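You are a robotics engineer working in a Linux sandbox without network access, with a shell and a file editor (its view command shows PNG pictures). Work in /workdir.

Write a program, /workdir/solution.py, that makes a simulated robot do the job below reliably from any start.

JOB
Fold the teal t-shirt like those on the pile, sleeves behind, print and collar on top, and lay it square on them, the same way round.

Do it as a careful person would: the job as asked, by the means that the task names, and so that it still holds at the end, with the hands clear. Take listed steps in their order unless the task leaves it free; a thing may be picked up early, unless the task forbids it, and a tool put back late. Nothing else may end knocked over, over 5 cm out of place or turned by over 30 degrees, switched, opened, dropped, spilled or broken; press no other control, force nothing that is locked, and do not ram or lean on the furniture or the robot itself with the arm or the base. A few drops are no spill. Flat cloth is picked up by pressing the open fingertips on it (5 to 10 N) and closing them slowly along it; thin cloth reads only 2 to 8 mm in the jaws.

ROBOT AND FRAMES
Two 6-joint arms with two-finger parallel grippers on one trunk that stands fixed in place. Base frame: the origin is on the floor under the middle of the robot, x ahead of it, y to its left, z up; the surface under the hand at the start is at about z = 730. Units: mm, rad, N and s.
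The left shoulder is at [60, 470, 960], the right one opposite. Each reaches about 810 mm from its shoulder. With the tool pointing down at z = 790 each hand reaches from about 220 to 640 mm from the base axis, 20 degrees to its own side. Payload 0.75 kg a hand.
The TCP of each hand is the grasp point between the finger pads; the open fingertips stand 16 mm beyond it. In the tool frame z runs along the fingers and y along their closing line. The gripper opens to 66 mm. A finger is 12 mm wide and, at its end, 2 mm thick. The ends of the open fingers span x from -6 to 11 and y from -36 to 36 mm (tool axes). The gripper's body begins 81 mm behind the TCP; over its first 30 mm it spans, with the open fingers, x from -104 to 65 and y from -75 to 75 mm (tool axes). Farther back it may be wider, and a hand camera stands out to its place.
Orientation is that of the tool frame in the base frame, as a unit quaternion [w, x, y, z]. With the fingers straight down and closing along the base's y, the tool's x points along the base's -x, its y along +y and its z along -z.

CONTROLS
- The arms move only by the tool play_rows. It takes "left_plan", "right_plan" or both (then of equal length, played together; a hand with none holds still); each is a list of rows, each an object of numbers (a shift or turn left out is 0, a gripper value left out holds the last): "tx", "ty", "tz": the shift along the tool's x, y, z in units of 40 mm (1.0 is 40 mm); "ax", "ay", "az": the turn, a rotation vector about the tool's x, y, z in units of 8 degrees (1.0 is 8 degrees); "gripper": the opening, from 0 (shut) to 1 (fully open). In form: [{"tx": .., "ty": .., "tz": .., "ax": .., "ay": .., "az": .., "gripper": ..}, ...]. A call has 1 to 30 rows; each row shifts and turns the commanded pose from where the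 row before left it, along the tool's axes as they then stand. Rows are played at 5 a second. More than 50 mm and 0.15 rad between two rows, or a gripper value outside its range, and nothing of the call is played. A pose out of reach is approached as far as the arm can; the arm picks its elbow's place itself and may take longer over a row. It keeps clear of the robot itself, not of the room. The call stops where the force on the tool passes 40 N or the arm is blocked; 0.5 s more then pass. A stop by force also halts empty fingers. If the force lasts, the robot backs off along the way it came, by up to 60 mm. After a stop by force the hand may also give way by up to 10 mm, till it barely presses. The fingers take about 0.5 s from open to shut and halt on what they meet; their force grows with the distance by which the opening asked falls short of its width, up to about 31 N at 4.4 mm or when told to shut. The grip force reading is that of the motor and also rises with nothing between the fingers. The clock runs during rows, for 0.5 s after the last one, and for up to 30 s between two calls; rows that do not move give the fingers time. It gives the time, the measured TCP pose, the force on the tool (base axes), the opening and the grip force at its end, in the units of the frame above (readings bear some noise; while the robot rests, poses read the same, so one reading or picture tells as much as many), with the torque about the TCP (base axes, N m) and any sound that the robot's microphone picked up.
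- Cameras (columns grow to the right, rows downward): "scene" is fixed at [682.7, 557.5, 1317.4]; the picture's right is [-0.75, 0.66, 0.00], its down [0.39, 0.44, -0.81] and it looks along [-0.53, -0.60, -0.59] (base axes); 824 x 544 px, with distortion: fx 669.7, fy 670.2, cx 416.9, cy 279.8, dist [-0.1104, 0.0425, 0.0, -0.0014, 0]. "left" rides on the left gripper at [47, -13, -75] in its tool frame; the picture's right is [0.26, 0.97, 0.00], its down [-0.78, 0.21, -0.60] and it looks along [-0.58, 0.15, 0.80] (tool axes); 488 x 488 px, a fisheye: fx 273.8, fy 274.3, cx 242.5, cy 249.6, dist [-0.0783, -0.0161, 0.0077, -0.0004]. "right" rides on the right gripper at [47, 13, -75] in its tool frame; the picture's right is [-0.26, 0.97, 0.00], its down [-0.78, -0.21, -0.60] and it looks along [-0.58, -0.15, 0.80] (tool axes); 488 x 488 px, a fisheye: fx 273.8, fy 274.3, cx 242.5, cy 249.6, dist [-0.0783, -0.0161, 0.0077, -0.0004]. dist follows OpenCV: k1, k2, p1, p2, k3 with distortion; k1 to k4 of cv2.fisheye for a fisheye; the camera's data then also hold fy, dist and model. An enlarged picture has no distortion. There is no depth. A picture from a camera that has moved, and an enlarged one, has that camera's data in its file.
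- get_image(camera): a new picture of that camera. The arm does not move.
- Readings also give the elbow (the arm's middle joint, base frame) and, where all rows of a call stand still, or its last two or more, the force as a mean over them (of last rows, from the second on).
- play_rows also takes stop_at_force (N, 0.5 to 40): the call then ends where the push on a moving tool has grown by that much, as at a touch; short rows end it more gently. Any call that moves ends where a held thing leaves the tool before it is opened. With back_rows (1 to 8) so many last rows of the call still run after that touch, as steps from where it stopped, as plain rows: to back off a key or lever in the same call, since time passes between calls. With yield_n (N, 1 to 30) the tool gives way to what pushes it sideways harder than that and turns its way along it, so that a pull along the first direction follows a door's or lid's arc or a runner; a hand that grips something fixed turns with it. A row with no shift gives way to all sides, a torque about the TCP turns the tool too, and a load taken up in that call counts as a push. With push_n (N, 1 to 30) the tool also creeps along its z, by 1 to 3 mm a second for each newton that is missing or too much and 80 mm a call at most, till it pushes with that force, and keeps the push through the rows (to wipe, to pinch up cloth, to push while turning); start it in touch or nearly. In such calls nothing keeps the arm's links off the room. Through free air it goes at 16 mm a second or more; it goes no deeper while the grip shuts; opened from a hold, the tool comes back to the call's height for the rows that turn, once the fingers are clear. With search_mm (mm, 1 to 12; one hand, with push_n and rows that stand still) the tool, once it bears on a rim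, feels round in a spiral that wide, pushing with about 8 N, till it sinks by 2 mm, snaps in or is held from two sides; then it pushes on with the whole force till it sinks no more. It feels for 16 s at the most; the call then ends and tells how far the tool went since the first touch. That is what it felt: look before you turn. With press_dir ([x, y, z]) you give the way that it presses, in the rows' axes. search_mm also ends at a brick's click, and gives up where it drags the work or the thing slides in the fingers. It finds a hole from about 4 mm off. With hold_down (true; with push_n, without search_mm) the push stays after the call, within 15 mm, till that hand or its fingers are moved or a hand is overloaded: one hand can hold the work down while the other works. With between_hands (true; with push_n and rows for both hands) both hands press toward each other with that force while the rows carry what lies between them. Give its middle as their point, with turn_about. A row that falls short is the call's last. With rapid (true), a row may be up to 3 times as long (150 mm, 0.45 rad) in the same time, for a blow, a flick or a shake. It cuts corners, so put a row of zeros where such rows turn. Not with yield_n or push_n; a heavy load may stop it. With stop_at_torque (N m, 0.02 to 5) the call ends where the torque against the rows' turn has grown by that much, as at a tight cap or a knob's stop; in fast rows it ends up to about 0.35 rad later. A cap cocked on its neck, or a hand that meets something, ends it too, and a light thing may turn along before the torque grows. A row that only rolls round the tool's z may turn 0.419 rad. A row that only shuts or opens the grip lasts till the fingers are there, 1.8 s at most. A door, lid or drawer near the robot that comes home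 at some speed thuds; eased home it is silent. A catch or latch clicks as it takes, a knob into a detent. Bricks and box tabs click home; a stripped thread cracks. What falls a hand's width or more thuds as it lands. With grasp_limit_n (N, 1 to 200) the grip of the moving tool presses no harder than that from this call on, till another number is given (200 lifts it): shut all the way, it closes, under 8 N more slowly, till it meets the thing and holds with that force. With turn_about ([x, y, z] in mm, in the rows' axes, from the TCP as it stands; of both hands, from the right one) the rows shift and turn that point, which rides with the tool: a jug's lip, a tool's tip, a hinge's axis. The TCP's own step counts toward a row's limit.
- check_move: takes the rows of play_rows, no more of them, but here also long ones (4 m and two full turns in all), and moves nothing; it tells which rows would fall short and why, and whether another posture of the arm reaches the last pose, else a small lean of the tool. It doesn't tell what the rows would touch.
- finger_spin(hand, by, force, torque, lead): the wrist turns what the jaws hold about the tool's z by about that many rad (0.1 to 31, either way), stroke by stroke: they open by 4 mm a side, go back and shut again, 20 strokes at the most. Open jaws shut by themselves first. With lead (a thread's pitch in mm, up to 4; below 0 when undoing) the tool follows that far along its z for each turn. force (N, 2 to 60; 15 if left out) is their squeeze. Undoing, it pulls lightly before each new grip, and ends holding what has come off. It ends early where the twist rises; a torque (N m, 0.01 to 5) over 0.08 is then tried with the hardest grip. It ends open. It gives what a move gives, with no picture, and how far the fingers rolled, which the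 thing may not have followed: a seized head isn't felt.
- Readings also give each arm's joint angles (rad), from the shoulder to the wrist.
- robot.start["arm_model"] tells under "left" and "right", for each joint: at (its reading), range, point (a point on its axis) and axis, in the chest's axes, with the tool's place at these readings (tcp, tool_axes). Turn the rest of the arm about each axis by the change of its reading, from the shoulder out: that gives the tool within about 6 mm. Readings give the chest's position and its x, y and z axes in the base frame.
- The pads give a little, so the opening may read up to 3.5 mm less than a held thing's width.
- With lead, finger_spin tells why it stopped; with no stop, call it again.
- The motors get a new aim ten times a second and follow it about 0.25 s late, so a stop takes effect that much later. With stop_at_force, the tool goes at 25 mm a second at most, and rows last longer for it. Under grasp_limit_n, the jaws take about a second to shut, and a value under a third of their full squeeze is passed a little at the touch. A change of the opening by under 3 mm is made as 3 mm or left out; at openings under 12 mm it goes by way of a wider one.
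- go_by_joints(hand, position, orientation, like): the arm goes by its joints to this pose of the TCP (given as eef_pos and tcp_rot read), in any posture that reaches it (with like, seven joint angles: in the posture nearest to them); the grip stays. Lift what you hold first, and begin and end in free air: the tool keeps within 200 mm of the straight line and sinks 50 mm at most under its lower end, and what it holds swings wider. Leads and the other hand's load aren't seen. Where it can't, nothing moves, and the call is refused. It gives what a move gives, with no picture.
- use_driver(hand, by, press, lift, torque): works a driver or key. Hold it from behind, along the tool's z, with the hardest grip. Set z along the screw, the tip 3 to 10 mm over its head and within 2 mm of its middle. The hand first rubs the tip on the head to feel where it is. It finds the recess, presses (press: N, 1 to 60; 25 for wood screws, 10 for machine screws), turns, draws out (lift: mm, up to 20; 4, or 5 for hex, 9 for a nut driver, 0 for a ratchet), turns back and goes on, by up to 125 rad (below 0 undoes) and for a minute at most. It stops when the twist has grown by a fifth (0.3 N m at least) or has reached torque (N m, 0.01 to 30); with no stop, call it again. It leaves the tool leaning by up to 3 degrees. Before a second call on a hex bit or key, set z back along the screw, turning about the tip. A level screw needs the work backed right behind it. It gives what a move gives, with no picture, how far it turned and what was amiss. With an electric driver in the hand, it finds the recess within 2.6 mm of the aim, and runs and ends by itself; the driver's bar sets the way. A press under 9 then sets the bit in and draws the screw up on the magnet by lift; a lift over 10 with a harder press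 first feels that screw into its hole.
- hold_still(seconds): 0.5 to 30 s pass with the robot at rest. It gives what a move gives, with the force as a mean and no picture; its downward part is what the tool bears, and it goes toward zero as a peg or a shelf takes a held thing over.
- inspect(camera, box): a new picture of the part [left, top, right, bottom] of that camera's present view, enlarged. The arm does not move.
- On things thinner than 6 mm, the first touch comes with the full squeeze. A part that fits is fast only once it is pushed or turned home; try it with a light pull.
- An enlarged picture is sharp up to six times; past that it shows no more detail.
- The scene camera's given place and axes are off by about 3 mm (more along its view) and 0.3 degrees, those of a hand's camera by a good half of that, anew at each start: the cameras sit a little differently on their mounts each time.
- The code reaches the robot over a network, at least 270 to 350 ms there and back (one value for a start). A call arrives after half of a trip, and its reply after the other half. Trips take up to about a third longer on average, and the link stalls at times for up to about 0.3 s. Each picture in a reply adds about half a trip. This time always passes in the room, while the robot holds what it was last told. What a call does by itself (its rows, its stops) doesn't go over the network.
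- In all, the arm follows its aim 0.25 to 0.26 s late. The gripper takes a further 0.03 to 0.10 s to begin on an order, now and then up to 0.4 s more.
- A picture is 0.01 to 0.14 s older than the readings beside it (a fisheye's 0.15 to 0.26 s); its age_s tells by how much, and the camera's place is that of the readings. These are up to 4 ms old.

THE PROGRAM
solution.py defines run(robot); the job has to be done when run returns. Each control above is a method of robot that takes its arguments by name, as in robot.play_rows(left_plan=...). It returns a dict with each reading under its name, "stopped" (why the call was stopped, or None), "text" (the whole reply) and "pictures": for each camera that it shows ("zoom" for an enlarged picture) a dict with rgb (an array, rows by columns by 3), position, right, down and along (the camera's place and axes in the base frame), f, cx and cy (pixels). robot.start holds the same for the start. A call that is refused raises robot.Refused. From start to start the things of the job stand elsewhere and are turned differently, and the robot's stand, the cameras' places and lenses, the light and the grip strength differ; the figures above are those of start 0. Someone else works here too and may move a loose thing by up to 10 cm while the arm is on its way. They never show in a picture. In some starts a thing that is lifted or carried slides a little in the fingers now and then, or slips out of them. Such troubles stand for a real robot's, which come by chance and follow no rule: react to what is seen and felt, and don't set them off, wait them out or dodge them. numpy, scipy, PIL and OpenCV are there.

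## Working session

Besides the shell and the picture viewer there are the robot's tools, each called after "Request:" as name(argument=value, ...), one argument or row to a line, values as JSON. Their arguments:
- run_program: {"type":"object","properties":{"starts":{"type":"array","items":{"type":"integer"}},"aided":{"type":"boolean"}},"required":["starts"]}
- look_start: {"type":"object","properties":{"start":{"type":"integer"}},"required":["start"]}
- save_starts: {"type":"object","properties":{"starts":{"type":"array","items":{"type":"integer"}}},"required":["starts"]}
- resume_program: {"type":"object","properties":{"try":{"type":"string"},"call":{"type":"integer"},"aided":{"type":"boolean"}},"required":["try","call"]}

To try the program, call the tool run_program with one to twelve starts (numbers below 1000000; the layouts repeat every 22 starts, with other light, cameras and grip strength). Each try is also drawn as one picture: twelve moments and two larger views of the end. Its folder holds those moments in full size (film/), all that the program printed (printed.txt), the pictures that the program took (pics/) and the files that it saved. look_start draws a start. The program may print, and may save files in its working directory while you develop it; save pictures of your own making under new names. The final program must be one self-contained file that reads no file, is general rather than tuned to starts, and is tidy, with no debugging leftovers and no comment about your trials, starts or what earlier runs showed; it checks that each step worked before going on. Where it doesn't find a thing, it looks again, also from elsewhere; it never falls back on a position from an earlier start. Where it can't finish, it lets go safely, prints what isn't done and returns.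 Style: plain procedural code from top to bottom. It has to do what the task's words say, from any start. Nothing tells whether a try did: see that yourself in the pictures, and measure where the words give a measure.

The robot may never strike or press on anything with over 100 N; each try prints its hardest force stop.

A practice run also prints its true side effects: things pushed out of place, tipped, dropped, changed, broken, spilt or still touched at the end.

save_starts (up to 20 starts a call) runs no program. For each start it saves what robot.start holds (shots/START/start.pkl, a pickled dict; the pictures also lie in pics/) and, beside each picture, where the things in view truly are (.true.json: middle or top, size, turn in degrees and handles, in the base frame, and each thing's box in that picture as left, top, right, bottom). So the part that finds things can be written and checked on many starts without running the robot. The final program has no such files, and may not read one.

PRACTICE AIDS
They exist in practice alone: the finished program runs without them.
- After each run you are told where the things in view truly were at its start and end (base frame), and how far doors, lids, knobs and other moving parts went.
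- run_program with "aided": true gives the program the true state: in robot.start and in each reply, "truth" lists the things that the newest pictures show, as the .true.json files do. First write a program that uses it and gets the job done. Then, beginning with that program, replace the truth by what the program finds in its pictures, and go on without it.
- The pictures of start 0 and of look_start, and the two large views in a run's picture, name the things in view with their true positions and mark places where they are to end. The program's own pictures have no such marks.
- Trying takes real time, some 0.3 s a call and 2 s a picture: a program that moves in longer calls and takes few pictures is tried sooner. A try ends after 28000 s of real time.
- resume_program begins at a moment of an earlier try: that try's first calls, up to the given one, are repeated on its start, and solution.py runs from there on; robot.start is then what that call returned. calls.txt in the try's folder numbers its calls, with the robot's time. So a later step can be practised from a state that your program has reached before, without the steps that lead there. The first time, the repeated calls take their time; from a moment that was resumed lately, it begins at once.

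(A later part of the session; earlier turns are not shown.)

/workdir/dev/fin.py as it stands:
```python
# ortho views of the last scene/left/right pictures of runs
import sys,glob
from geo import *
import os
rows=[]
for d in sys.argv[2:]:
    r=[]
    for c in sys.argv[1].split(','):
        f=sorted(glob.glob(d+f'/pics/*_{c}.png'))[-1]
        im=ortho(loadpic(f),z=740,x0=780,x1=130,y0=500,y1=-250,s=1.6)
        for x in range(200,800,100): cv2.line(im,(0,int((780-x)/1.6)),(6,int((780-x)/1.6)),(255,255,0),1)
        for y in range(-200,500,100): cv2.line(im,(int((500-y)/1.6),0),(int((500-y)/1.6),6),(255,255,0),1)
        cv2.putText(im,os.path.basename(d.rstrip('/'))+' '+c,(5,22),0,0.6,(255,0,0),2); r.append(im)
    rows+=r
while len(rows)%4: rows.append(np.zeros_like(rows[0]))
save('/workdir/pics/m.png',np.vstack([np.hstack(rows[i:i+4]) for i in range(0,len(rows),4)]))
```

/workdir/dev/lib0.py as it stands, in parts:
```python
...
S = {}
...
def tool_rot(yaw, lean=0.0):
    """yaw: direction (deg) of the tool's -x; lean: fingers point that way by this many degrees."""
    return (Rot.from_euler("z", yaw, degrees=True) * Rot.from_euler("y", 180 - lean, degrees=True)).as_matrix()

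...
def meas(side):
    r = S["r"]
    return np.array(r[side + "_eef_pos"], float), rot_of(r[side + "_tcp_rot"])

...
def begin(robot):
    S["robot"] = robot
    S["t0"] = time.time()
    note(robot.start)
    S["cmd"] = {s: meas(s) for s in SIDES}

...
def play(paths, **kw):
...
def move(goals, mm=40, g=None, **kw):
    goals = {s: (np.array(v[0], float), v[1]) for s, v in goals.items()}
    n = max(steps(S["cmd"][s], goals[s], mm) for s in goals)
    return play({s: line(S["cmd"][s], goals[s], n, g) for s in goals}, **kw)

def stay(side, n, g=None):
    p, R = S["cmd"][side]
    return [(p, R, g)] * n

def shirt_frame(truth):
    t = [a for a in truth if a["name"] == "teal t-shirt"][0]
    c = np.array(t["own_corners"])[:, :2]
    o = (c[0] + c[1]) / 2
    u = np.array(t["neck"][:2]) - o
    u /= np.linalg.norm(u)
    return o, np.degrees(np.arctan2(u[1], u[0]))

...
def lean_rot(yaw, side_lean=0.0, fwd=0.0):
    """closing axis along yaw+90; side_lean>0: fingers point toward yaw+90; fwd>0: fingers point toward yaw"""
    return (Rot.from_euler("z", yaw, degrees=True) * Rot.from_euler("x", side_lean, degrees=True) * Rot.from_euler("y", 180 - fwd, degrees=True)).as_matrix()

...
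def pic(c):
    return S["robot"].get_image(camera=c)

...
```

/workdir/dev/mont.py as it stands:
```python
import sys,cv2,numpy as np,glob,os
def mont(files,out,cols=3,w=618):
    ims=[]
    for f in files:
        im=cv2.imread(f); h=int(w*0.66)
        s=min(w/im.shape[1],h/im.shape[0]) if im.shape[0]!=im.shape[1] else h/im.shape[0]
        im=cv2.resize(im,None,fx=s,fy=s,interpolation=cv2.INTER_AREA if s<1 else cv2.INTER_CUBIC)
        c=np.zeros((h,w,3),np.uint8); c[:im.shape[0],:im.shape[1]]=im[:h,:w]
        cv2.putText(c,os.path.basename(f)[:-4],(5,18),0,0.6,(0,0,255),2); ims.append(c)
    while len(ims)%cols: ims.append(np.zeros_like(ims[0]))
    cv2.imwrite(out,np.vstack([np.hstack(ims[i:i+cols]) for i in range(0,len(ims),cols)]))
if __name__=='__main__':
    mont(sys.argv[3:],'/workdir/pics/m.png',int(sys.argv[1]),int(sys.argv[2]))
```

Request:
run_program(
  starts=[3,5,21,6,7,11,2,15],
  aided=true,
)

```text
start 3: the program ran to its end; ended at 27 s after 16 calls; force stops 0; side effects: none; picture: runs/006_start3/film.png
truly, at the start (base frame, mm): teal t-shirt middle [459.0, 137.0, 732.0], its own corners (two of the hem, then the upper outer ends) [[206.0, 5.0, 732.0], [254.0, 335.0, 732.0], [609.0, 371.0, 733.0], [537.0, -129.0, 733.0]], the middle of its top edge [660.0, 108.0, 732.0], 100% lying open
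truly, at the end (base frame, mm): teal t-shirt middle [459.0, 115.0, 736.0], its own corners (two of the hem, then the upper outer ends) [[213.0, 11.0, 732.0], [300.0, 327.0, 732.0], [571.0, 85.0, 757.0], [545.0, -117.0, 732.0]], the middle of its top edge [659.0, 124.0, 732.0], 80% lying open; folded teal t-shirt middle [484.0, -367.0, 761.0], turned -97.0 degrees; folded teal t-shirt middle [493.0, -382.0, 740.0], turned -100.0 degrees
variant 1
pressed t=6.2 real=7 stop=None
   l p=[566.5 332.2 749.3] err=[ 4.   0.  11.3] rerr=[-0.1 -0.7  0. ] F=[-14.9, 6.0, 11.1] w=35.8 g=0.1
   r p=[ 299.5 -329.3  996. ] err=[-0.5  0.7 -4. ] rerr=[0.5 1.  0. ] F=[9.2, 7.1, 1.5] w=66.0 g=0.2
shut t=13.2 real=50 stop=None
   l p=[569.  330.  748.8] err=[ 6.5 -2.2 10.8] rerr=[-0.4 -1.  -0.1] F=[-8.9, 1.9, 8.4] w=4.0 g=12.1
   r p=[ 299.2 -329.7  996.1] err=[-0.8  0.3 -3.9] rerr=[0.5 0.9 0. ] F=[6.2, 4.7, -0.2] w=66.0 g=0.1
laid t=19.6 real=88 stop=None
   l p=[531.3 124.5 771.3] err=[1.  2.5 4.3] rerr=[0.  0.3 0.5] F=[-19.0, 18.1, 4.4] w=3.6 g=11.4
   r p=[ 298.9 -329.7  996.3] err=[-1.1  0.3 -3.7] rerr=[ 0.6  0.8 -0.1] F=[5.2, 3.9, -1.8] w=66.0 g=0.0
{'name': 'teal t-shirt', 'centre': [459.0, 115.0, 736.0], 'corners': [[300.0, 327.0, 732.0], [213.0, 11.0, 732.0], [535.0, -124.0, 732.0], [679.0, 177.0, 734.0]], 'top_z': 767.0, 'own_corners': [[213.0, 11.0, 732.0], [300.0, 327.0, 732.0], [571.0, 85.0, 757.0], [545.0, -117.0, 732.0]], 'lies_open': 0.8, 'neck': [659.0, 124.0, 732.0]}

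start 5: the program ran to its end; ended at 36 s after 16 calls; force stops 0; side effects: none; picture: runs/006_start5/film.png
truly, at the start (base frame, mm): teal t-shirt middle [450.0, 81.0, 732.0], its own corners (two of the hem, then the upper outer ends) [[196.0, -49.0, 732.0], [246.0, 281.0, 732.0], [602.0, 313.0, 733.0], [525.0, -186.0, 733.0]], the middle of its top edge [651.0, 50.0, 732.0], 100% lying open; folded teal t-shirt middle [332.0, -309.0, 761.0], turned -104.0 degrees; folded teal t-shirt middle [339.0, -321.0, 740.0], turned -107.0 degrees
truly, at the end (base frame, mm): teal t-shirt middle [446.0, 53.0, 737.0], its own corners (two of the hem, then the upper outer ends) [[201.0, -43.0, 732.0], [285.0, 280.0, 734.0], [565.0, 76.0, 763.0], [532.0, -177.0, 732.0]], the middle of its top edge [640.0, 51.0, 752.0], 77% lying open; folded teal t-shirt middle [332.0, -309.0, 761.0], turned -104.0 degrees; folded teal t-shirt middle [339.0, -321.0, 740.0], turned -107.0 degrees
variant 2
pressed t=6.4 real=6 stop=None
   l p=[558.6 274.9 747.1] err=[1.  0.9 9.1] rerr=[-0.1 -0.  -0.1] F=[-17.0, 6.7, 10.7] w=36.0 g=0.5
   r p=[ 300.8 -328.5  997.9] err=[ 0.8  1.5 -2.1] rerr=[0.2 0.5 0. ] F=[9.6, 5.7, 3.0] w=66.0 g=0.0
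shut t=13.8 real=55 stop=None
   l p=[560.3 273.7 746.7] err=[ 2.7 -0.3  8.7] rerr=[-0.5 -0.6 -0.1] F=[-3.7, 2.1, 8.8] w=3.6 g=8.5
   r p=[ 300.5 -328.9  997.8] err=[ 0.5  1.1 -2.2] rerr=[ 0.2  0.5 -0.1] F=[6.6, 4.6, 0.0] w=66.0 g=0.0
laid t=23.4 real=116 stop=None
   l p=[519.9  69.9 767.9] err=[0.9 3.  1.1] rerr=[0.5 0.7 0.1] F=[-17.8, 19.4, 4.1] w=3.6 g=8.3
   r p=[ 300.4 -329.2  998.2] err=[ 0.4  0.8 -1.8] rerr=[ 0.3  0.3 -0.1] F=[3.6, 3.4, 0.3] w=66.0 g=0.0
{'name': 'teal t-shirt', 'centre': [446.0, 53.0, 737.0], 'corners': [[285.0, 280.0, 734.0], [201.0, -43.0, 732.0], [521.0, -183.0, 733.0], [645.0, 51.0, 743.0]], 'top_z': 774.0, 'own_corners': [[201.0, -43.0, 732.0], [285.0, 280.0, 734.0], [565.0, 76.0, 763.0], [532.0, -177.0, 732.0]], 'lies_open': 0.77, 'neck': [640.0, 51.0, 752.0]}

start 21: the program ran to its end; ended at 28 s after 14 calls; force stops 0; side effects: none; picture: runs/006_start21/film.png
truly, at the start (base frame, mm): teal t-shirt middle [498.0, 131.0, 732.0], its own corners (two of the hem, then the upper outer ends) [[273.0, -43.0, 732.0], [261.0, 290.0, 732.0], [604.0, 387.0, 733.0], [622.0, -117.0, 733.0]], the middle of its top edge [701.0, 138.0, 732.0], 100% lying open
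truly, at the end (base frame, mm): teal t-shirt middle [498.0, 131.0, 732.0], its own corners (two of the hem, then the upper outer ends) [[273.0, -43.0, 732.0], [261.0, 290.0, 732.0], [601.0, 376.0, 732.0], [622.0, -117.0, 732.0]], the middle of its top edge [701.0, 138.0, 732.0], 100% lying open; folded teal t-shirt middle [532.0, -352.0, 761.0], turned -97.0 degrees; folded teal t-shirt middle [541.0, -367.0, 740.0], turned -100.0 degrees
variant 3
pressed t=7.1 real=8 stop=None
   l p=[594.1 364.6 748.8] err=[ 2.2 -4.  10.8] rerr=[-0.5 -0.2 -0.4] F=[-17.4, 3.8, 11.5] w=35.9 g=0.0
   r p=[ 301.9 -326.6  999.7] err=[ 1.9  3.4 -0.3] rerr=[ 0.   0.8 -0. ] F=[9.6, 5.9, 1.9] w=65.9 g=0.1
shut t=14.6 real=60 stop=None
   l p=[596.4 366.1 747.8] err=[ 4.5 -2.5  9.8] rerr=[-0.6 -0.6  0. ] F=[-12.4, 2.6, 8.8] w=0.4 g=0.7
   r p=[ 301.5 -327.1  999.4] err=[ 1.5  2.9 -0.6] rerr=[ 0.1  0.8 -0.1] F=[5.9, 4.4, -0.6] w=65.9 g=0.1
{'name': 'teal t-shirt', 'centre': [498.0, 131.0, 732.0], 'corners': [[601.0, 376.0, 732.0], [261.0, 290.0, 732.0], [273.0, -43.0, 732.0], [622.0, -117.0, 732.0]], 'top_z': 742.0, 'own_corners': [[273.0, -43.0, 732.0], [261.0, 290.0, 732.0], [601.0, 376.0, 732.0], [622.0, -117.0, 732.0]], 'lies_open': 1.0, 'neck': [701.0, 138.0, 732.0]}

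start 6: the program ran to its end; ended at 27 s after 16 calls; force stops 0; side effects: none; picture: runs/006_start6/film.png
truly, at the start (base frame, mm): teal t-shirt middle [485.0, 154.0, 732.0], its own corners (two of the hem, then the upper outer ends) [[214.0, 64.0, 732.0], [313.0, 382.0, 732.0], [670.0, 361.0, 733.0], [519.0, -121.0, 733.0]], the middle of its top edge [678.0, 94.0, 732.0], 100% lying open; folded teal t-shirt middle [320.0, -328.0, 761.0], turned -83.0 degrees; folded teal t-shirt middle [333.0, -330.0, 740.0], turned -85.0 degrees
truly, at the end (base frame, mm): teal t-shirt middle [472.0, 134.0, 736.0], its own corners (two of the hem, then the upper outer ends) [[220.0, 72.0, 732.0], [392.0, 327.0, 732.0], [514.0, 273.0, 731.0], [522.0, -108.0, 732.0]], the middle of its top edge [674.0, 112.0, 732.0], 77% lying open; folded teal t-shirt middle [320.0, -328.0, 761.0], turned -83.0 degrees; folded teal t-shirt middle [333.0, -330.0, 740.0], turned -85.0 degrees
variant 4
pressed t=5.9 real=6 stop=None
   l p=[513.8 295.6 749.1] err=[ 5.  -0.3 11.1] rerr=[-0.3 -1.   0.3] F=[-2.0, 1.5, 9.1] w=35.9 g=0.0
   r p=[ 299.  -328.7  999.5] err=[-1.   1.3 -0.5] rerr=[0.2 0.6 0.1] F=[8.2, 6.4, 0.6] w=66.0 g=0.0
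shut t=13.4 real=52 stop=None
   l p=[514.1 293.5 748.4] err=[ 5.3 -2.4 10.4] rerr=[-0.4 -1.1  0. ] F=[-1.6, 0.4, 9.1] w=4.4 g=10.5
   r p=[ 298.3 -329.4  999.4] err=[-1.7  0.6 -0.6] rerr=[0.2 0.6 0.1] F=[4.9, 3.6, -1.1] w=66.0 g=0.0
{'name': 'teal t-shirt', 'centre': [472.0, 134.0, 736.0], 'corners': [[392.0, 327.0, 732.0], [220.0, 72.0, 732.0], [511.0, -112.0, 733.0], [699.0, 159.0, 742.0]], 'top_z': 771.0, 'own_corners': [[220.0, 72.0, 732.0], [392.0, 327.0, 732.0], [514.0, 273.0, 731.0], [522.0, -108.0, 732.0]], 'lies_open': 0.77, 'neck': [674.0, 112.0, 732.0]}

start 7: the program ran to its end; ended at 29 s after 18 calls; force stops 0; side effects: none; picture: runs/006_start7/film.png
truly, at the start (base frame, mm): teal t-shirt middle [437.0, 138.0, 732.0], its own corners (two of the hem, then the upper outer ends) [[201.0, -23.0, 732.0], [210.0, 310.0, 732.0], [559.0, 387.0, 733.0], [545.0, -117.0, 733.0]], the middle of its top edge [640.0, 133.0, 732.0], 100% lying open; folded teal t-shirt middle [404.0, -375.0, 761.0], turned -82.0 degrees; folded teal t-shirt middle [418.0, -377.0, 740.0], turned -85.0 degrees
truly, at the end (base frame, mm): teal t-shirt middle [427.0, 26.0, 735.0], its own corners (two of the hem, then the upper outer ends) [[207.0, -41.0, 741.0], [194.0, 156.0, 732.0], [544.0, 245.0, 732.0], [561.0, 6.0, 752.0]], the middle of its top edge [622.0, -11.0, 732.0], 76% lying open; folded teal t-shirt middle [404.0, -375.0, 761.0], turned -82.0 degrees; folded teal t-shirt middle [418.0, -377.0, 740.0], turned -85.0 degrees
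variant 5
pressed t=5.6 real=7 stop=None
   l p=[274.2  -2.5 748.8] err=[ 5.4  0.4 10.8] rerr=[-0.4 -0.8  0.1] F=[-5.3, 14.3, 14.0] w=36.6 g=1.4
   r p=[506.1 -69.1 749.6] err=[ 1.3  2.4 11.9] rerr=[ 0.7 -0.2 -0.1] F=[-15.5, -16.7, 10.4] w=36.0 g=0.1
shut t=13.1 real=63 stop=None
   l p=[275.1  -4.8 748.3] err=[ 6.3 -1.9 10.3] rerr=[-0.6 -1.   0.1] F=[-1.7, 8.6, 11.2] w=4.6 g=3.1
   r p=[507.5 -67.4 749.5] err=[ 2.7  4.1 11.8] rerr=[ 1.  -0.6 -0.1] F=[-2.9, -3.9, 9.4] w=3.6 g=7.6
pulled t=17.0 real=91 stop=None
   l p=[ 271.3 -125.4  760.4] err=[ 3.7  2.1 -0.1] rerr=[ 0.4 -0.6  0.2] F=[-8.9, 24.7, 3.4] w=4.3 g=2.5
   r p=[ 499.3 -201.7  755.9] err=[ -4.9   1.1 -15.1] rerr=[-0.2  1.6 -0.1] F=[16.2, 9.9, -6.8] w=3.6 g=7.1
{'name': 'teal t-shirt', 'centre': [425.0, -4.0, 733.0], 'corners': [[545.0, 246.0, 732.0], [195.0, 160.0, 732.0], [213.0, -151.0, 745.0], [539.0, -235.0, 742.0]], 'top_z': 758.0, 'own_corners': [[209.0, -141.0, 749.0], [195.0, 160.0, 732.0], [545.0, 246.0, 732.0], [517.0, -248.0, 742.0]], 'lies_open': 1.0, 'neck': [623.0, -10.0, 732.0]}
laid t=21.5 real=126 stop=None
   l p=[270.4 -39.5 751.8] err=[ -0.6   3.6 -14.2] rerr=[ 1.5 -0.1  0. ] F=[7.9, -22.6, -3.0] w=4.6 g=3.4
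   r p=[ 5.078e+02 -3.000e-01  7.706e+02] err=[ 2.1 -2.6  3.5] rerr=[-0.   0.3 -0.5] F=[-17.5, -19.4, 4.6] w=3.6 g=7.6
{'name': 'teal t-shirt', 'centre': [427.0, 26.0, 735.0], 'corners': [[544.0, 245.0, 732.0], [194.0, 156.0, 732.0], [207.0, -92.0, 738.0], [616.0, -93.0, 733.0]], 'top_z': 758.0, 'own_corners': [[207.0, -41.0, 741.0], [194.0, 156.0, 732.0], [544.0, 245.0, 732.0], [561.0, 6.0, 752.0]], 'lies_open': 0.76, 'neck': [622.0, -11.0, 732.0]}

start 11: the program ran to its end; ended at 30 s after 16 calls; force stops 0; side effects: none; picture: runs/006_start11/film.png
truly, at the start (base frame, mm): teal t-shirt middle [501.0, 135.0, 732.0], its own corners (two of the hem, then the upper outer ends) [[248.0, 4.0, 732.0], [296.0, 334.0, 732.0], [652.0, 368.0, 733.0], [577.0, -131.0, 732.0]], the middle of its top edge [702.0, 105.0, 732.0], 100% lying open; folded teal t-shirt middle [501.0, -345.0, 761.0], turned -88.0 degrees; folded teal t-shirt middle [512.0, -352.0, 740.0], turned -91.0 degrees
truly, at the end (base frame, mm): teal t-shirt middle [496.0, 99.0, 737.0], its own corners (two of the hem, then the upper outer ends) [[254.0, 7.0, 732.0], [301.0, 221.0, 751.0], [597.0, 93.0, 753.0], [584.0, -122.0, 732.0]], the middle of its top edge [702.0, 117.0, 732.0], 69% lying open; folded teal t-shirt middle [501.0, -345.0, 761.0], turned -88.0 degrees; folded teal t-shirt middle [512.0, -352.0, 740.0], turned -91.0 degrees
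variant 6
pressed t=6.3 real=6 stop=None
   l p=[610.3 328.7 748.1] err=[ 2.2 -2.9 10.1] rerr=[-0.3 -0.7 -0.4] F=[-20.1, 3.9, 10.4] w=36.0 g=0.0
   r p=[ 298.6 -326.9  999.4] err=[-1.4  3.1 -0.6] rerr=[ 0.5  0.3 -0.2] F=[7.9, 6.0, 1.5] w=66.0 g=0.0
shut t=13.8 real=56 stop=None
   l p=[612.3 328.3 748.1] err=[ 4.2 -3.3 10.1] rerr=[-0.5 -0.8 -0.3] F=[-1.8, -1.9, 9.1] w=3.5 g=11.9
   r p=[ 298.  -327.7  999.7] err=[-2.   2.3 -0.3] rerr=[ 0.5  0.3 -0.3] F=[5.9, 4.6, -1.6] w=66.0 g=0.1
laid t=22.3 real=116 stop=None
   l p=[570.8 121.4 768.6] err=[0.8 0.4 1.9] rerr=[-0.1  0.  -0.2] F=[-19.3, 16.2, 4.5] w=3.4 g=10.7
   r p=[ 297.7 -328.  1000. ] err=[-2.3  2.   0. ] rerr=[ 0.5  0.3 -0.3] F=[3.8, 2.9, 0.1] w=66.0 g=0.1
{'name': 'teal t-shirt', 'centre': [496.0, 99.0, 737.0], 'corners': [[286.0, 236.0, 743.0], [254.0, 7.0, 732.0], [584.0, -122.0, 732.0], [711.0, 154.0, 732.0]], 'top_z': 773.0, 'own_corners': [[254.0, 7.0, 732.0], [301.0, 221.0, 751.0], [597.0, 93.0, 753.0], [584.0, -122.0, 732.0]], 'lies_open': 0.69, 'neck': [702.0, 117.0, 732.0]}

start 2: the program ran to its end; ended at 28 s after 16 calls; force stops 0; side effects: none; picture: runs/006_start2/film.png
truly, at the start (base frame, mm): teal t-shirt middle [415.0, 166.0, 732.0], its own corners (two of the hem, then the upper outer ends) [[188.0, -7.0, 732.0], [179.0, 326.0, 732.0], [523.0, 422.0, 733.0], [537.0, -83.0, 733.0]], the middle of its top edge [618.0, 172.0, 732.0], 100% lying open; folded teal t-shirt middle [310.0, -302.0, 761.0], turned -85.0 degrees; folded teal t-shirt middle [324.0, -307.0, 740.0], turned -88.0 degrees
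truly, at the end (base frame, mm): teal t-shirt middle [416.0, 137.0, 737.0], its own corners (two of the hem, then the upper outer ends) [[194.0, 0.0, 732.0], [249.0, 302.0, 733.0], [437.0, 201.0, 742.0], [540.0, -70.0, 732.0]], the middle of its top edge [613.0, 187.0, 732.0], 73% lying open; folded teal t-shirt middle [310.0, -302.0, 761.0], turned -85.0 degrees; folded teal t-shirt middle [324.0, -307.0, 740.0], turned -88.0 degrees
variant 7
pressed t=6.3 real=7 stop=None
   l p=[453.7 352.6 748.6] err=[ 6.  -4.1 10.6] rerr=[-0.4 -0.9 -0. ] F=[-1.5, -0.4, 13.7] w=36.0 g=0.2
   r p=[ 300.1 -327.4  999.6] err=[ 0.1  2.6 -0.4] rerr=[0.3 0.3 0. ] F=[9.5, 5.8, 1.9] w=66.0 g=0.1
shut t=13.7 real=64 stop=None
   l p=[455.3 353.5 748.4] err=[ 7.6 -3.2 10.4] rerr=[-0.4 -1.3  0.2] F=[-5.3, 2.9, 12.3] w=3.6 g=9.2
   r p=[ 299.5 -328.   999.5] err=[-0.5  2.  -0.5] rerr=[0.3 0.3 0. ] F=[5.9, 4.1, 0.4] w=66.0 g=0.0
{'name': 'teal t-shirt', 'centre': [416.0, 137.0, 737.0], 'corners': [[249.0, 302.0, 733.0], [194.0, 0.0, 732.0], [531.0, -78.0, 732.0], [624.0, 232.0, 744.0]], 'top_z': 771.0, 'own_corners': [[194.0, 0.0, 732.0], [249.0, 302.0, 733.0], [437.0, 201.0, 742.0], [540.0, -70.0, 732.0]], 'lies_open': 0.73, 'neck': [613.0, 187.0, 732.0]}

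start 15: the program ran to its end; ended at 49 s after 24 calls; force stops 0; side effects: none; picture: runs/006_start15/film.png
truly, at the start (base frame, mm): teal t-shirt middle [456.0, 175.0, 732.0], its own corners (two of the hem, then the upper outer ends) [[221.0, 14.0, 732.0], [228.0, 347.0, 732.0], [577.0, 425.0, 733.0], [565.0, -80.0, 733.0]], the middle of its top edge [659.0, 170.0, 732.0], 100% lying open; folded teal t-shirt middle [395.0, -294.0, 761.0], turned -100.0 degrees; folded teal t-shirt middle [403.0, -309.0, 740.0], turned -102.0 degrees
truly, at the end (base frame, mm): teal t-shirt middle [442.0, 157.0, 736.0], its own corners (two of the hem, then the upper outer ends) [[206.0, 31.0, 732.0], [241.0, 194.0, 757.0], [542.0, 177.0, 756.0], [551.0, -70.0, 732.0]], the middle of its top edge [643.0, 181.0, 732.0], 78% lying open; folded teal t-shirt middle [395.0, -294.0, 761.0], turned -100.0 degrees; folded teal t-shirt middle [403.0, -309.0, 740.0], turned -102.0 degrees
variant 8
pressed t=6.3 real=7 stop=None
   l p=[269.4 318.8 747.6] err=[ 8.  -4.1  9.6] rerr=[-0.6 -1.   0.1] F=[2.3, 1.4, 30.1] w=36.3 g=0.9
   r p=[ 301.1 -328.9  996.3] err=[ 1.1  1.1 -3.7] rerr=[-0.   0.7 -0.1] F=[9.7, 5.9, 1.3] w=66.0 g=0.0
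shut t=9.1 real=30 stop=None
   l p=[270.5 317.5 747.8] err=[ 9.1 -5.4  9.8] rerr=[-0.9 -1.5  0. ] F=[-0.2, 2.2, 26.8] w=3.6 g=29.9
   r p=[ 301.  -329.1  996.2] err=[ 1.   0.9 -3.8] rerr=[-0.   0.7 -0.1] F=[8.0, 5.7, 1.2] w=66.0 g=0.1
pressed t=24.0 real=86 stop=None
   l p=[540.3 381.2 748.2] err=[ 0.5 -3.4 10.2] rerr=[-0.2 -0.2 -0.1] F=[-14.6, 1.9, 14.4] w=36.3 g=0.2
   r p=[ 300.5 -329.6  996.6] err=[ 0.5  0.4 -3.4] rerr=[ 0.2  0.6 -0.2] F=[3.9, 3.0, -0.6] w=66.0 g=0.0
shut t=31.0 real=130 stop=None
   l p=[543.1 382.1 747.9] err=[ 3.3 -2.5  9.9] rerr=[-0.4 -0.7 -0.1] F=[-5.4, 1.1, 13.0] w=4.0 g=8.4
   r p=[ 300.6 -329.8  997. ] err=[ 0.6  0.2 -3. ] rerr=[ 0.2  0.5 -0.2] F=[3.2, 2.3, -0.6] w=66.0 g=0.0
{'name': 'teal t-shirt', 'centre': [442.0, 157.0, 736.0], 'corners': [[219.0, 265.0, 738.0], [206.0, 31.0, 732.0], [541.0, -77.0, 733.0], [659.0, 236.0, 732.0]], 'top_z': 779.0, 'own_corners': [[206.0, 31.0, 732.0], [241.0, 194.0, 757.0], [542.0, 177.0, 756.0], [551.0, -70.0, 732.0]], 'lies_open': 0.78, 'neck': [643.0, 181.0, 732.0]}
```

```bash
cd /workdir; for d in runs/006*; do echo $d; grep -A2 -E '^(variant|shut)' $d/printed.txt | grep -E 'variant|w=[0-9]\.'; done; cd dev; python3 fin.py scene,left ../runs/006*
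```

```text
runs/006_start11
variant 6
   l p=[612.3 328.3 748.1] err=[ 4.2 -3.3 10.1] rerr=[-0.5 -0.8 -0.3] F=[-1.8, -1.9, 9.1] w=3.5 g=11.9
runs/006_start15
variant 8
   l p=[270.5 317.5 747.8] err=[ 9.1 -5.4  9.8] rerr=[-0.9 -1.5  0. ] F=[-0.2, 2.2, 26.8] w=3.6 g=29.9
   l p=[543.1 382.1 747.9] err=[ 3.3 -2.5  9.9] rerr=[-0.4 -0.7 -0.1] F=[-5.4, 1.1, 13.0] w=4.0 g=8.4
runs/006_start2
variant 7
   l p=[455.3 353.5 748.4] err=[ 7.6 -3.2 10.4] rerr=[-0.4 -1.3  0.2] F=[-5.3, 2.9, 12.3] w=3.6 g=9.2
runs/006_start21
variant 3
   l p=[596.4 366.1 747.8] err=[ 4.5 -2.5  9.8] rerr=[-0.6 -0.6  0. ] F=[-12.4, 2.6, 8.8] w=0.4 g=0.7
runs/006_start3
variant 1
   l p=[569.  330.  748.8] err=[ 6.5 -2.2 10.8] rerr=[-0.4 -1.  -0.1] F=[-8.9, 1.9, 8.4] w=4.0 g=12.1
runs/006_start5
variant 2
   l p=[560.3 273.7 746.7] err=[ 2.7 -0.3  8.7] rerr=[-0.5 -0.6 -0.1] F=[-3.7, 2.1, 8.8] w=3.6 g=8.5
runs/006_start6
variant 4
   l p=[514.1 293.5 748.4] err=[ 5.3 -2.4 10.4] rerr=[-0.4 -1.1  0. ] F=[-1.6, 0.4, 9.1] w=4.4 g=10.5
runs/006_start7
variant 5
   l p=[275.1  -4.8 748.3] err=[ 6.3 -1.9 10.3] rerr=[-0.6 -1.   0.1] F=[-1.7, 8.6, 11.2] w=4.6 g=3.1
   r p=[507.5 -67.4 749.5] err=[ 2.7  4.1 11.8] rerr=[ 1.  -0.6 -0.1] F=[-2.9, -3.9, 9.4] w=3.6 g=7.6
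```

View /workdir/pics/m.png

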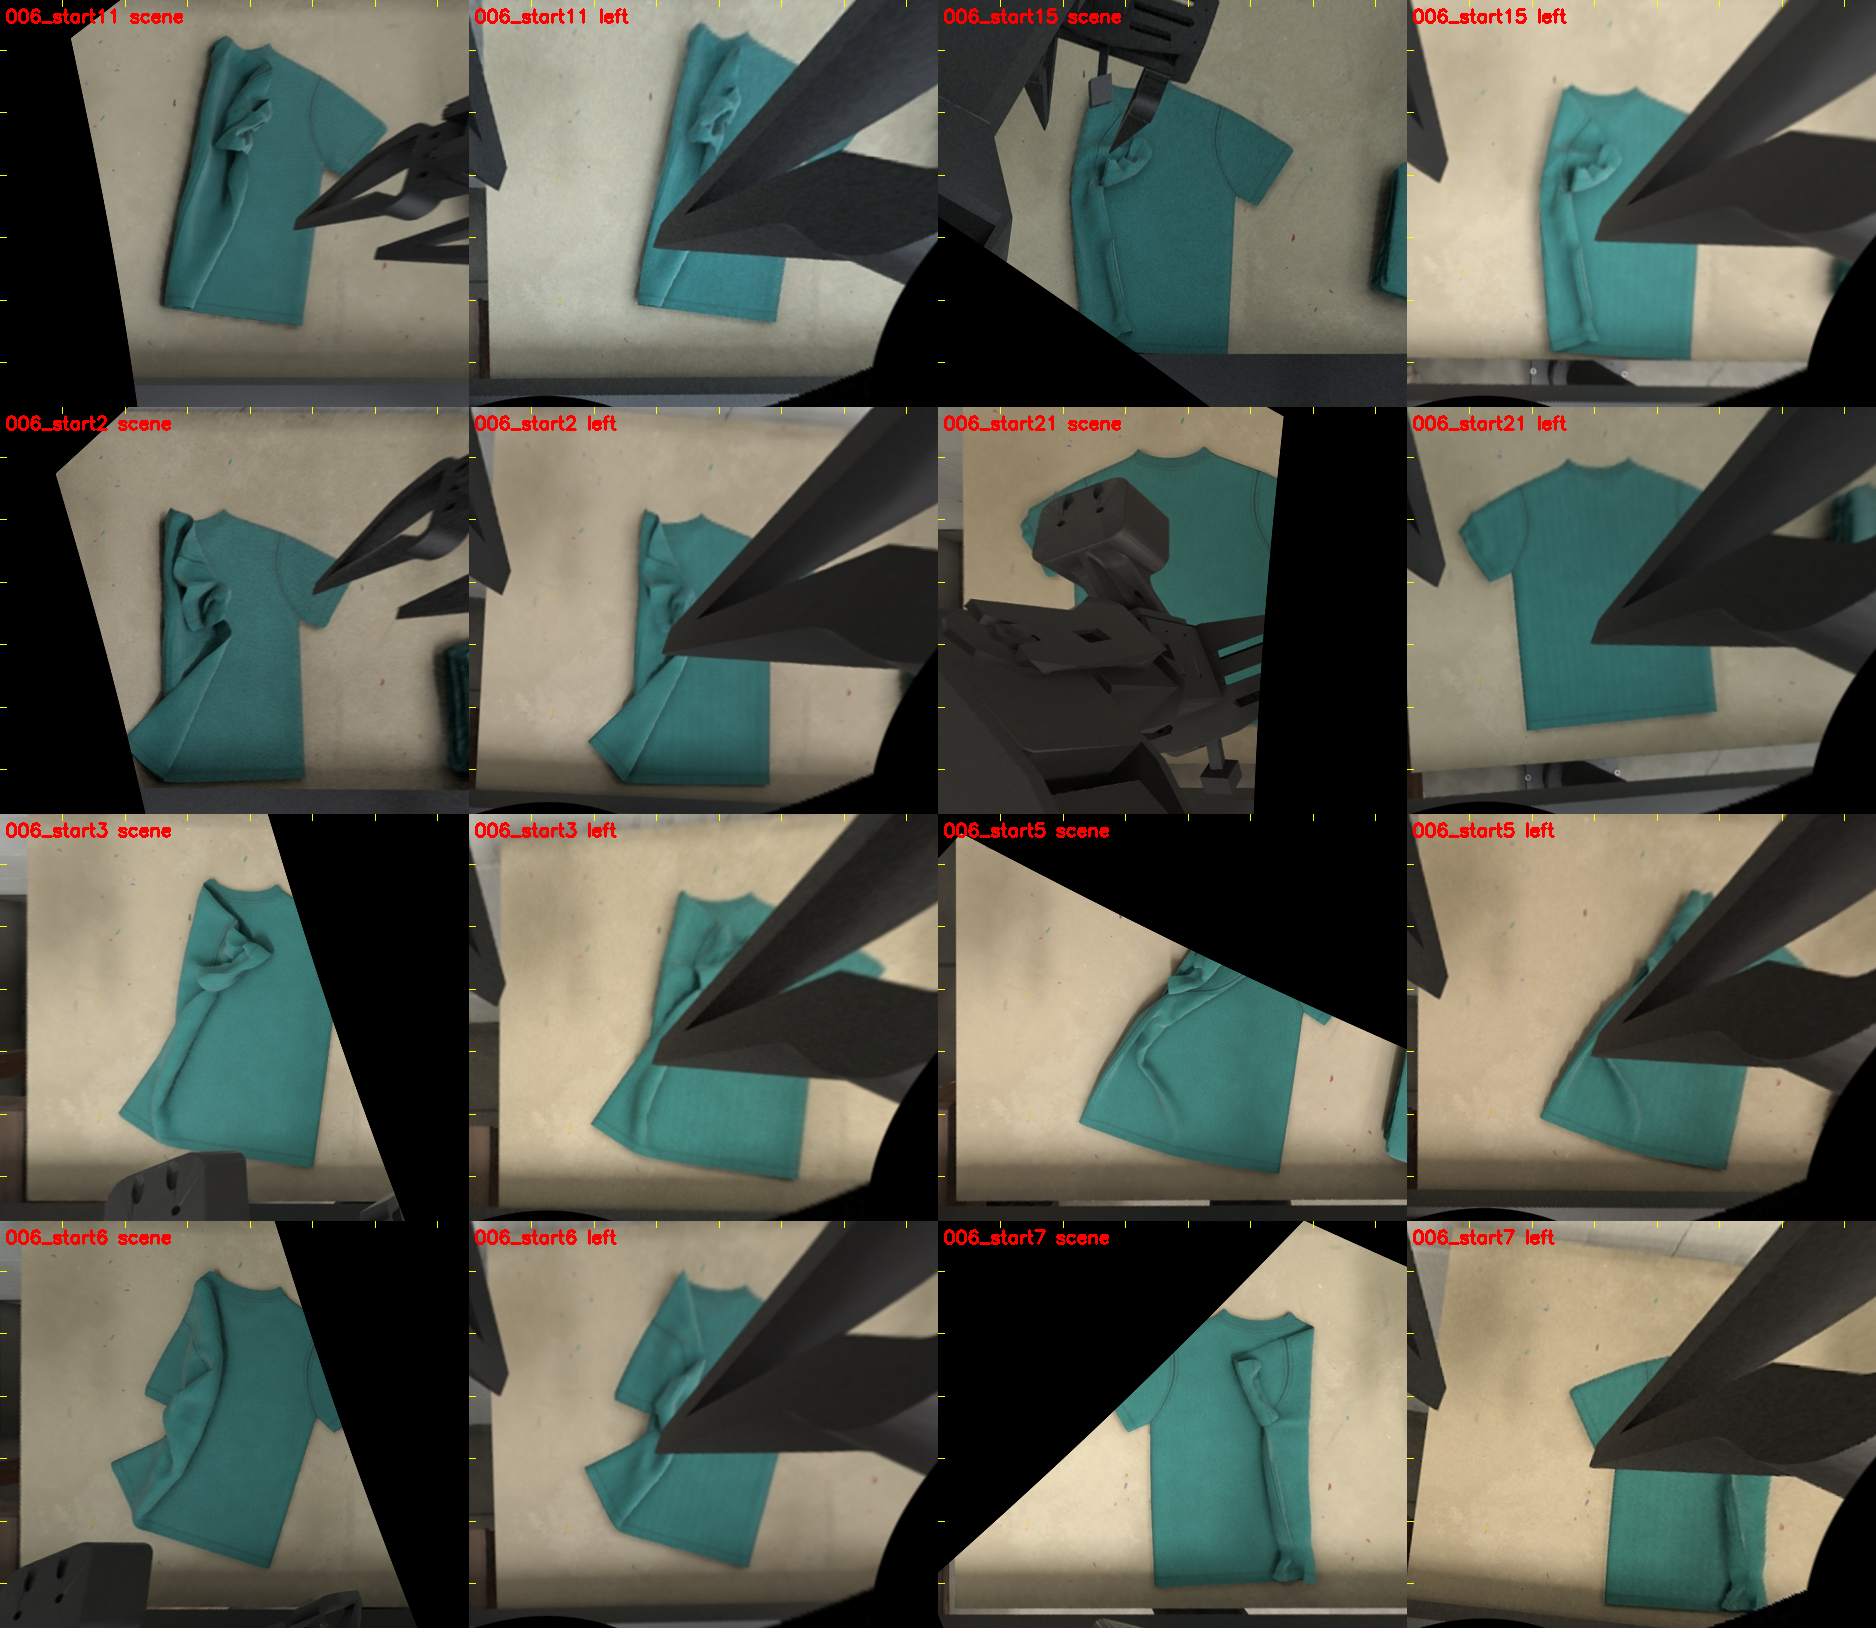

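```bash
cd /workdir/runs/006_start7/pics; ls *.png; python3 /workdir/dev/mont.py 3 640 $(ls *.png | grep -v ^000 | sed -n '1,6p;8,9p') ../film/11*.png
```

```text
000_left.png
000_right.png
000_scene.png
005_left.png
006_right.png
009_left.png
010_right.png
012_scene.png
014_scene.png
019_left.png
020_right.png
021_scene.png
```

View /workdir/pics/m.png

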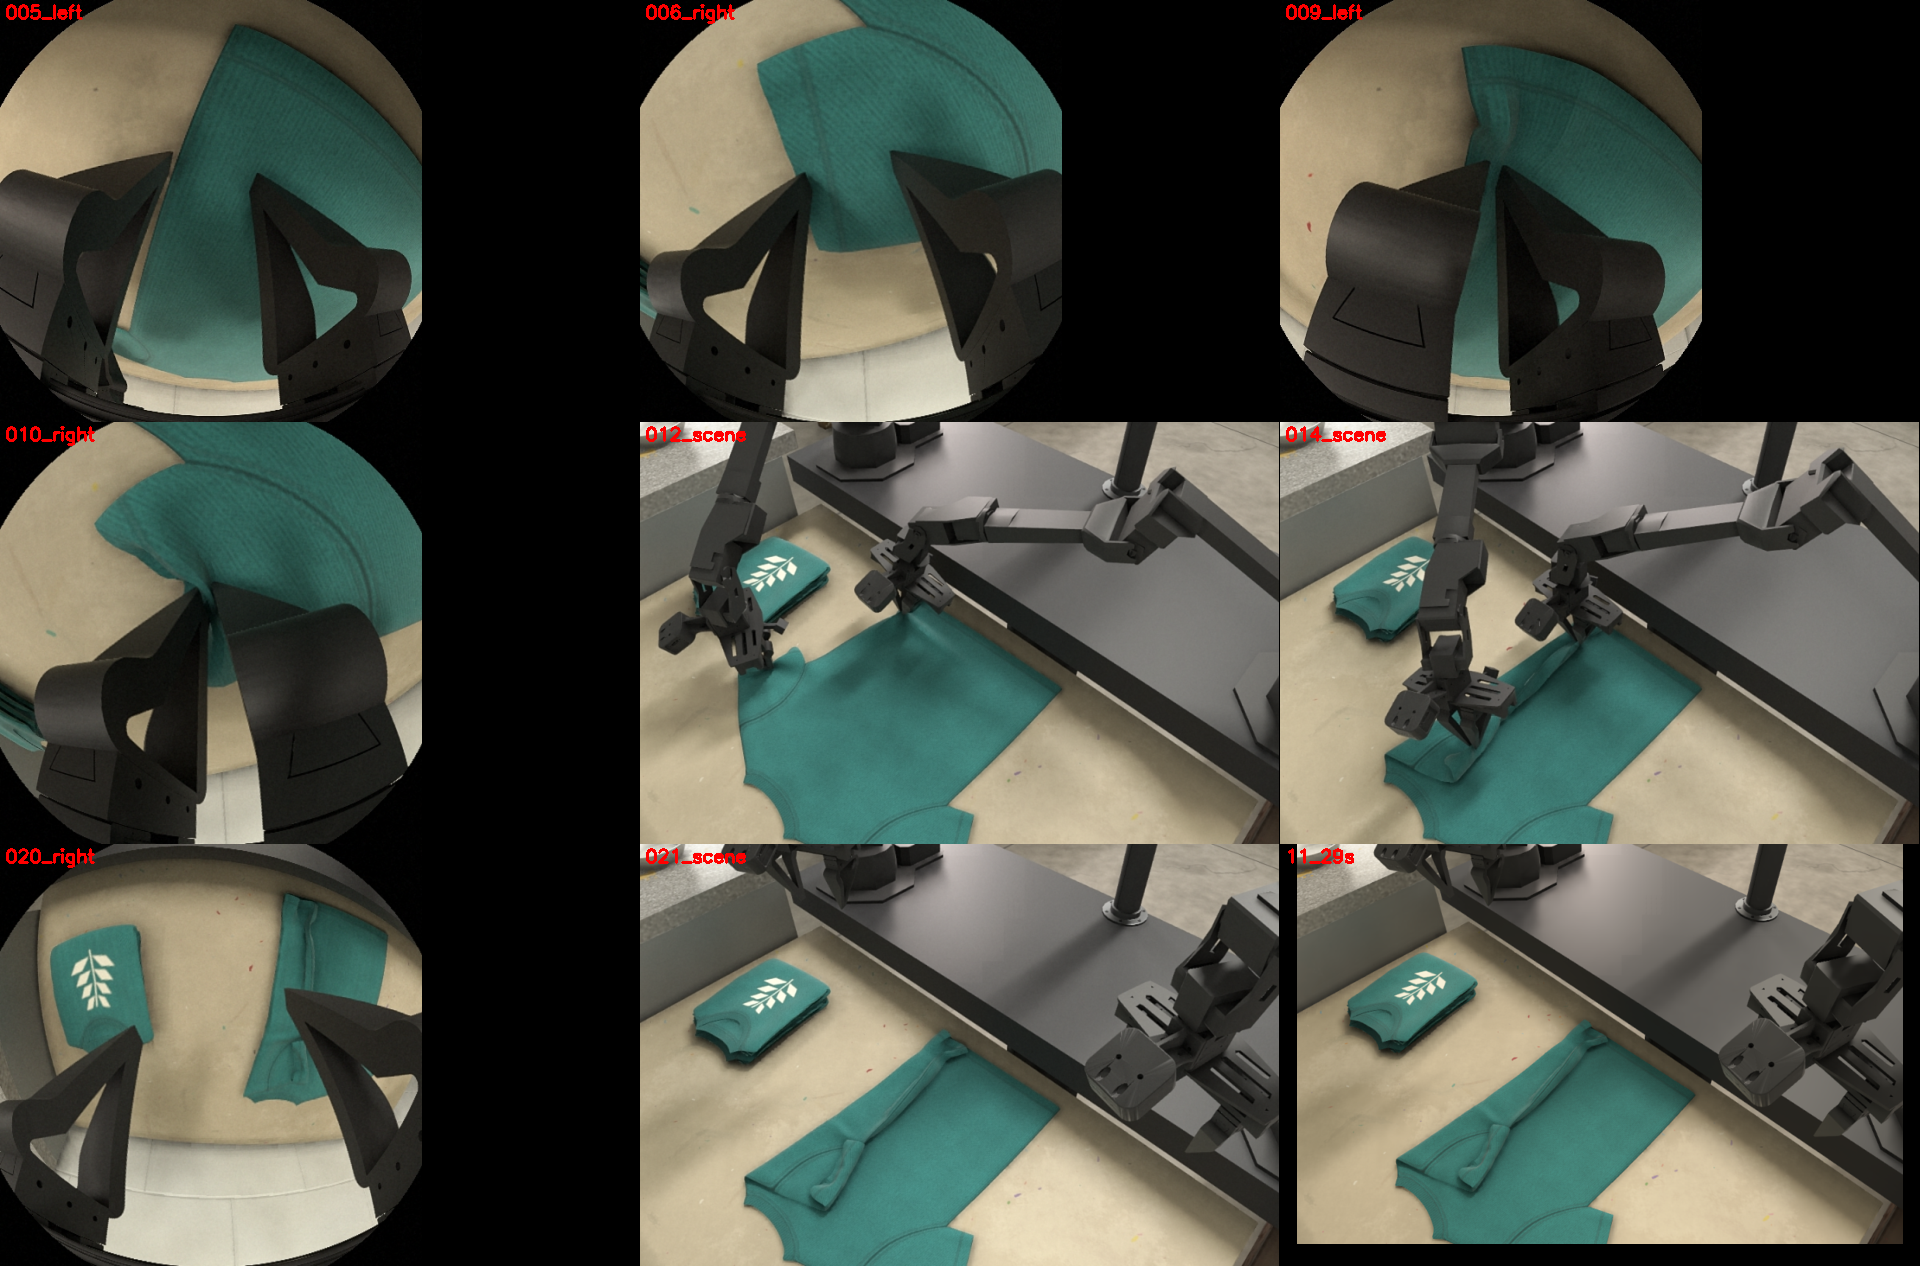

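```bash
cd /workdir/runs; python3 /workdir/dev/mont.py 4 480 006_start21/pics/00[4-9]_left.png 006_start21/pics/01[0-1]_left.png 006_start15/pics/00[4-9]_left.png 006_start3/pics/00[4-9]_left.png 006_start6/pics/00[4-9]_left.png 2>&1 | tail -1; ls 006_start21/pics 006_start15/pics | grep png | tr '\n' ' '; cat 006_start21/calls.txt
```

```text
AttributeError: 'NoneType' object has no attribute 'shape'
000_left.png 000_right.png 000_scene.png 005_left.png 007_left.png 013_scene.png 014_left.png 017_left.png 021_left.png 024_scene.png 029_left.png 030_right.png 031_scene.png 000_left.png 000_right.png 000_scene.png 005_left.png 008_left.png 011_scene.png 016_left.png 017_right.png 018_scene.png 1 2.3 s play_rows
2 5.4 s play_rows
3 7.1 s play_rows
4 7.4 s get_image
5 14.6 s play_rows
6 15.0 s get_image
7 20.0 s play_rows
8 20.4 s get_image
9 21.8 s play_rows
10 23.2 s play_rows
11 26.3 s play_rows
12 26.6 s get_image
13 27.1 s get_image
14 27.7 s get_image
```

```bash
cd /workdir/runs; python3 /workdir/dev/mont.py 4 480 006_start21/pics/00[58]_left.png 006_start15/pics/00[57]_left.png 006_start15/pics/01[47]_left.png 006_start15/pics/021_left.png 006_start15/pics/013_scene.png
```

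```text
(no output)
```

View /workdir/pics/m.png

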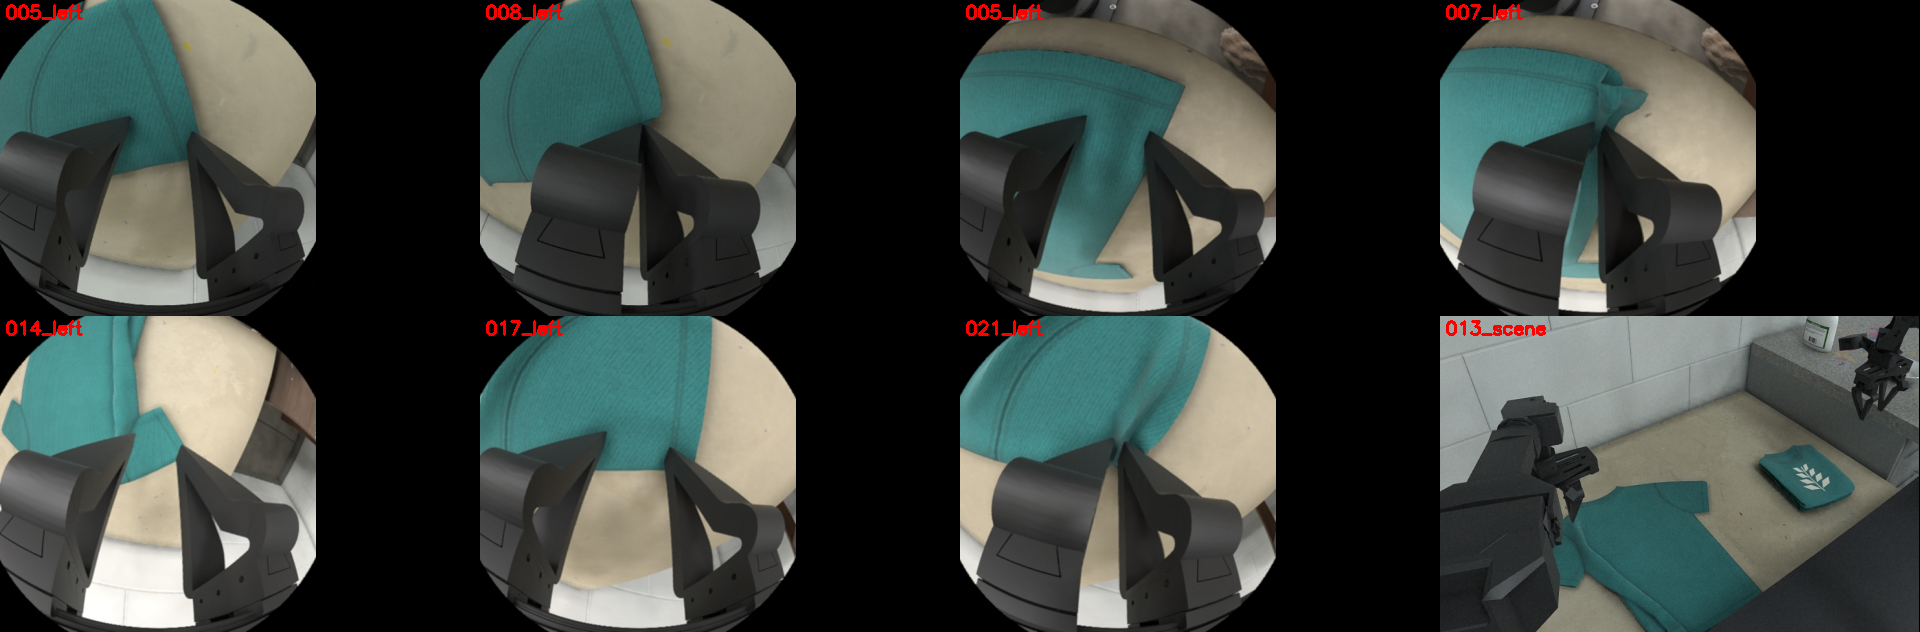

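```bash
cd /workdir; cat > dev/e4.py <<'EOF'

import pickle
def run(robot):
    begin(robot)
    F = shirt_frame(robot.start["truth"]); yaw = F[1]
    log = []
    def snap(s):
        play({s: stay(s, 1)})
        r = pic(s); c = dict(r["pictures"][s]); c["rgb"] = cv2.imencode(".png", c["rgb"])[1]
        log.append((s, c, r[s + "_joint angles"], r[s + "_eef_pos"], r[s + "_tcp_rot"]))
    move({"right": ([300, -330, 1000], tool_rot(0))})
    for s in ("left", "right"):
        if s == "left":
            poses = [((450, 300, 950), 0, 0, 0), ((450, 300, 950), 0, 0, -25), ((450, 300, 950), 0, -30, 0), ((450, 300, 950), -60, 0, 0), ((450, 300, 950), -110, 0, 0), ((450, 300, 950), 60, 0, 0),
                     ((350, 250, 850), 0, 0, 0), ((560, 300, 850), 0, 0, 0), ((600, 150, 850), 0, 0, 20), ((350, 0, 850), 0, 0, 0), ((330, -50, 850), 0, -30, 0), ((330, 0, 850), -90, 0, 0), ((450, 200, 900), 0, 20, 0), ((450, 300, 950), 0, 0, 0)]
        else:
            poses = [((380, -50, 950), 0, 0, 0), ((380, -50, 950), 0, 0, -15), ((380, -50, 950), 0, 30, 0), ((380, -50, 950), 60, 0, 0), ((380, -50, 950), 110, 0, 0), ((380, -100, 950), -50, 0, 0),
                     ((320, -100, 850), 0, 0, 0), ((500, -100, 850), 0, 0, 0), ((560, -50, 850), 0, 0, 25), ((330, 30, 850), 0, 0, 0), ((330, 120, 850), 0, 30, 0), ((330, 30, 850), 90, 0, 0), ((400, -200, 900), 0, 20, 0), ((380, -50, 950), 0, 0, 0)]
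        for p, y, sl, f in poses:
            r = move({s: (p, lean_rot(y, sl, f))}, mm=45)
            if r["stopped"]: print(p, r["stopped"]); S["cmd"][s] = meas(s)
            snap(s)
        if s == "left": move({s: ([350, 450, 1000], tool_rot(0))})
    pickle.dump((log, F, robot.start["arm_model"], robot.start["truth"]), open("cal.pkl", "wb"))
EOF
cat dev/lib0.py dev/e4.py > solution.py
```

```text
(no output)
```

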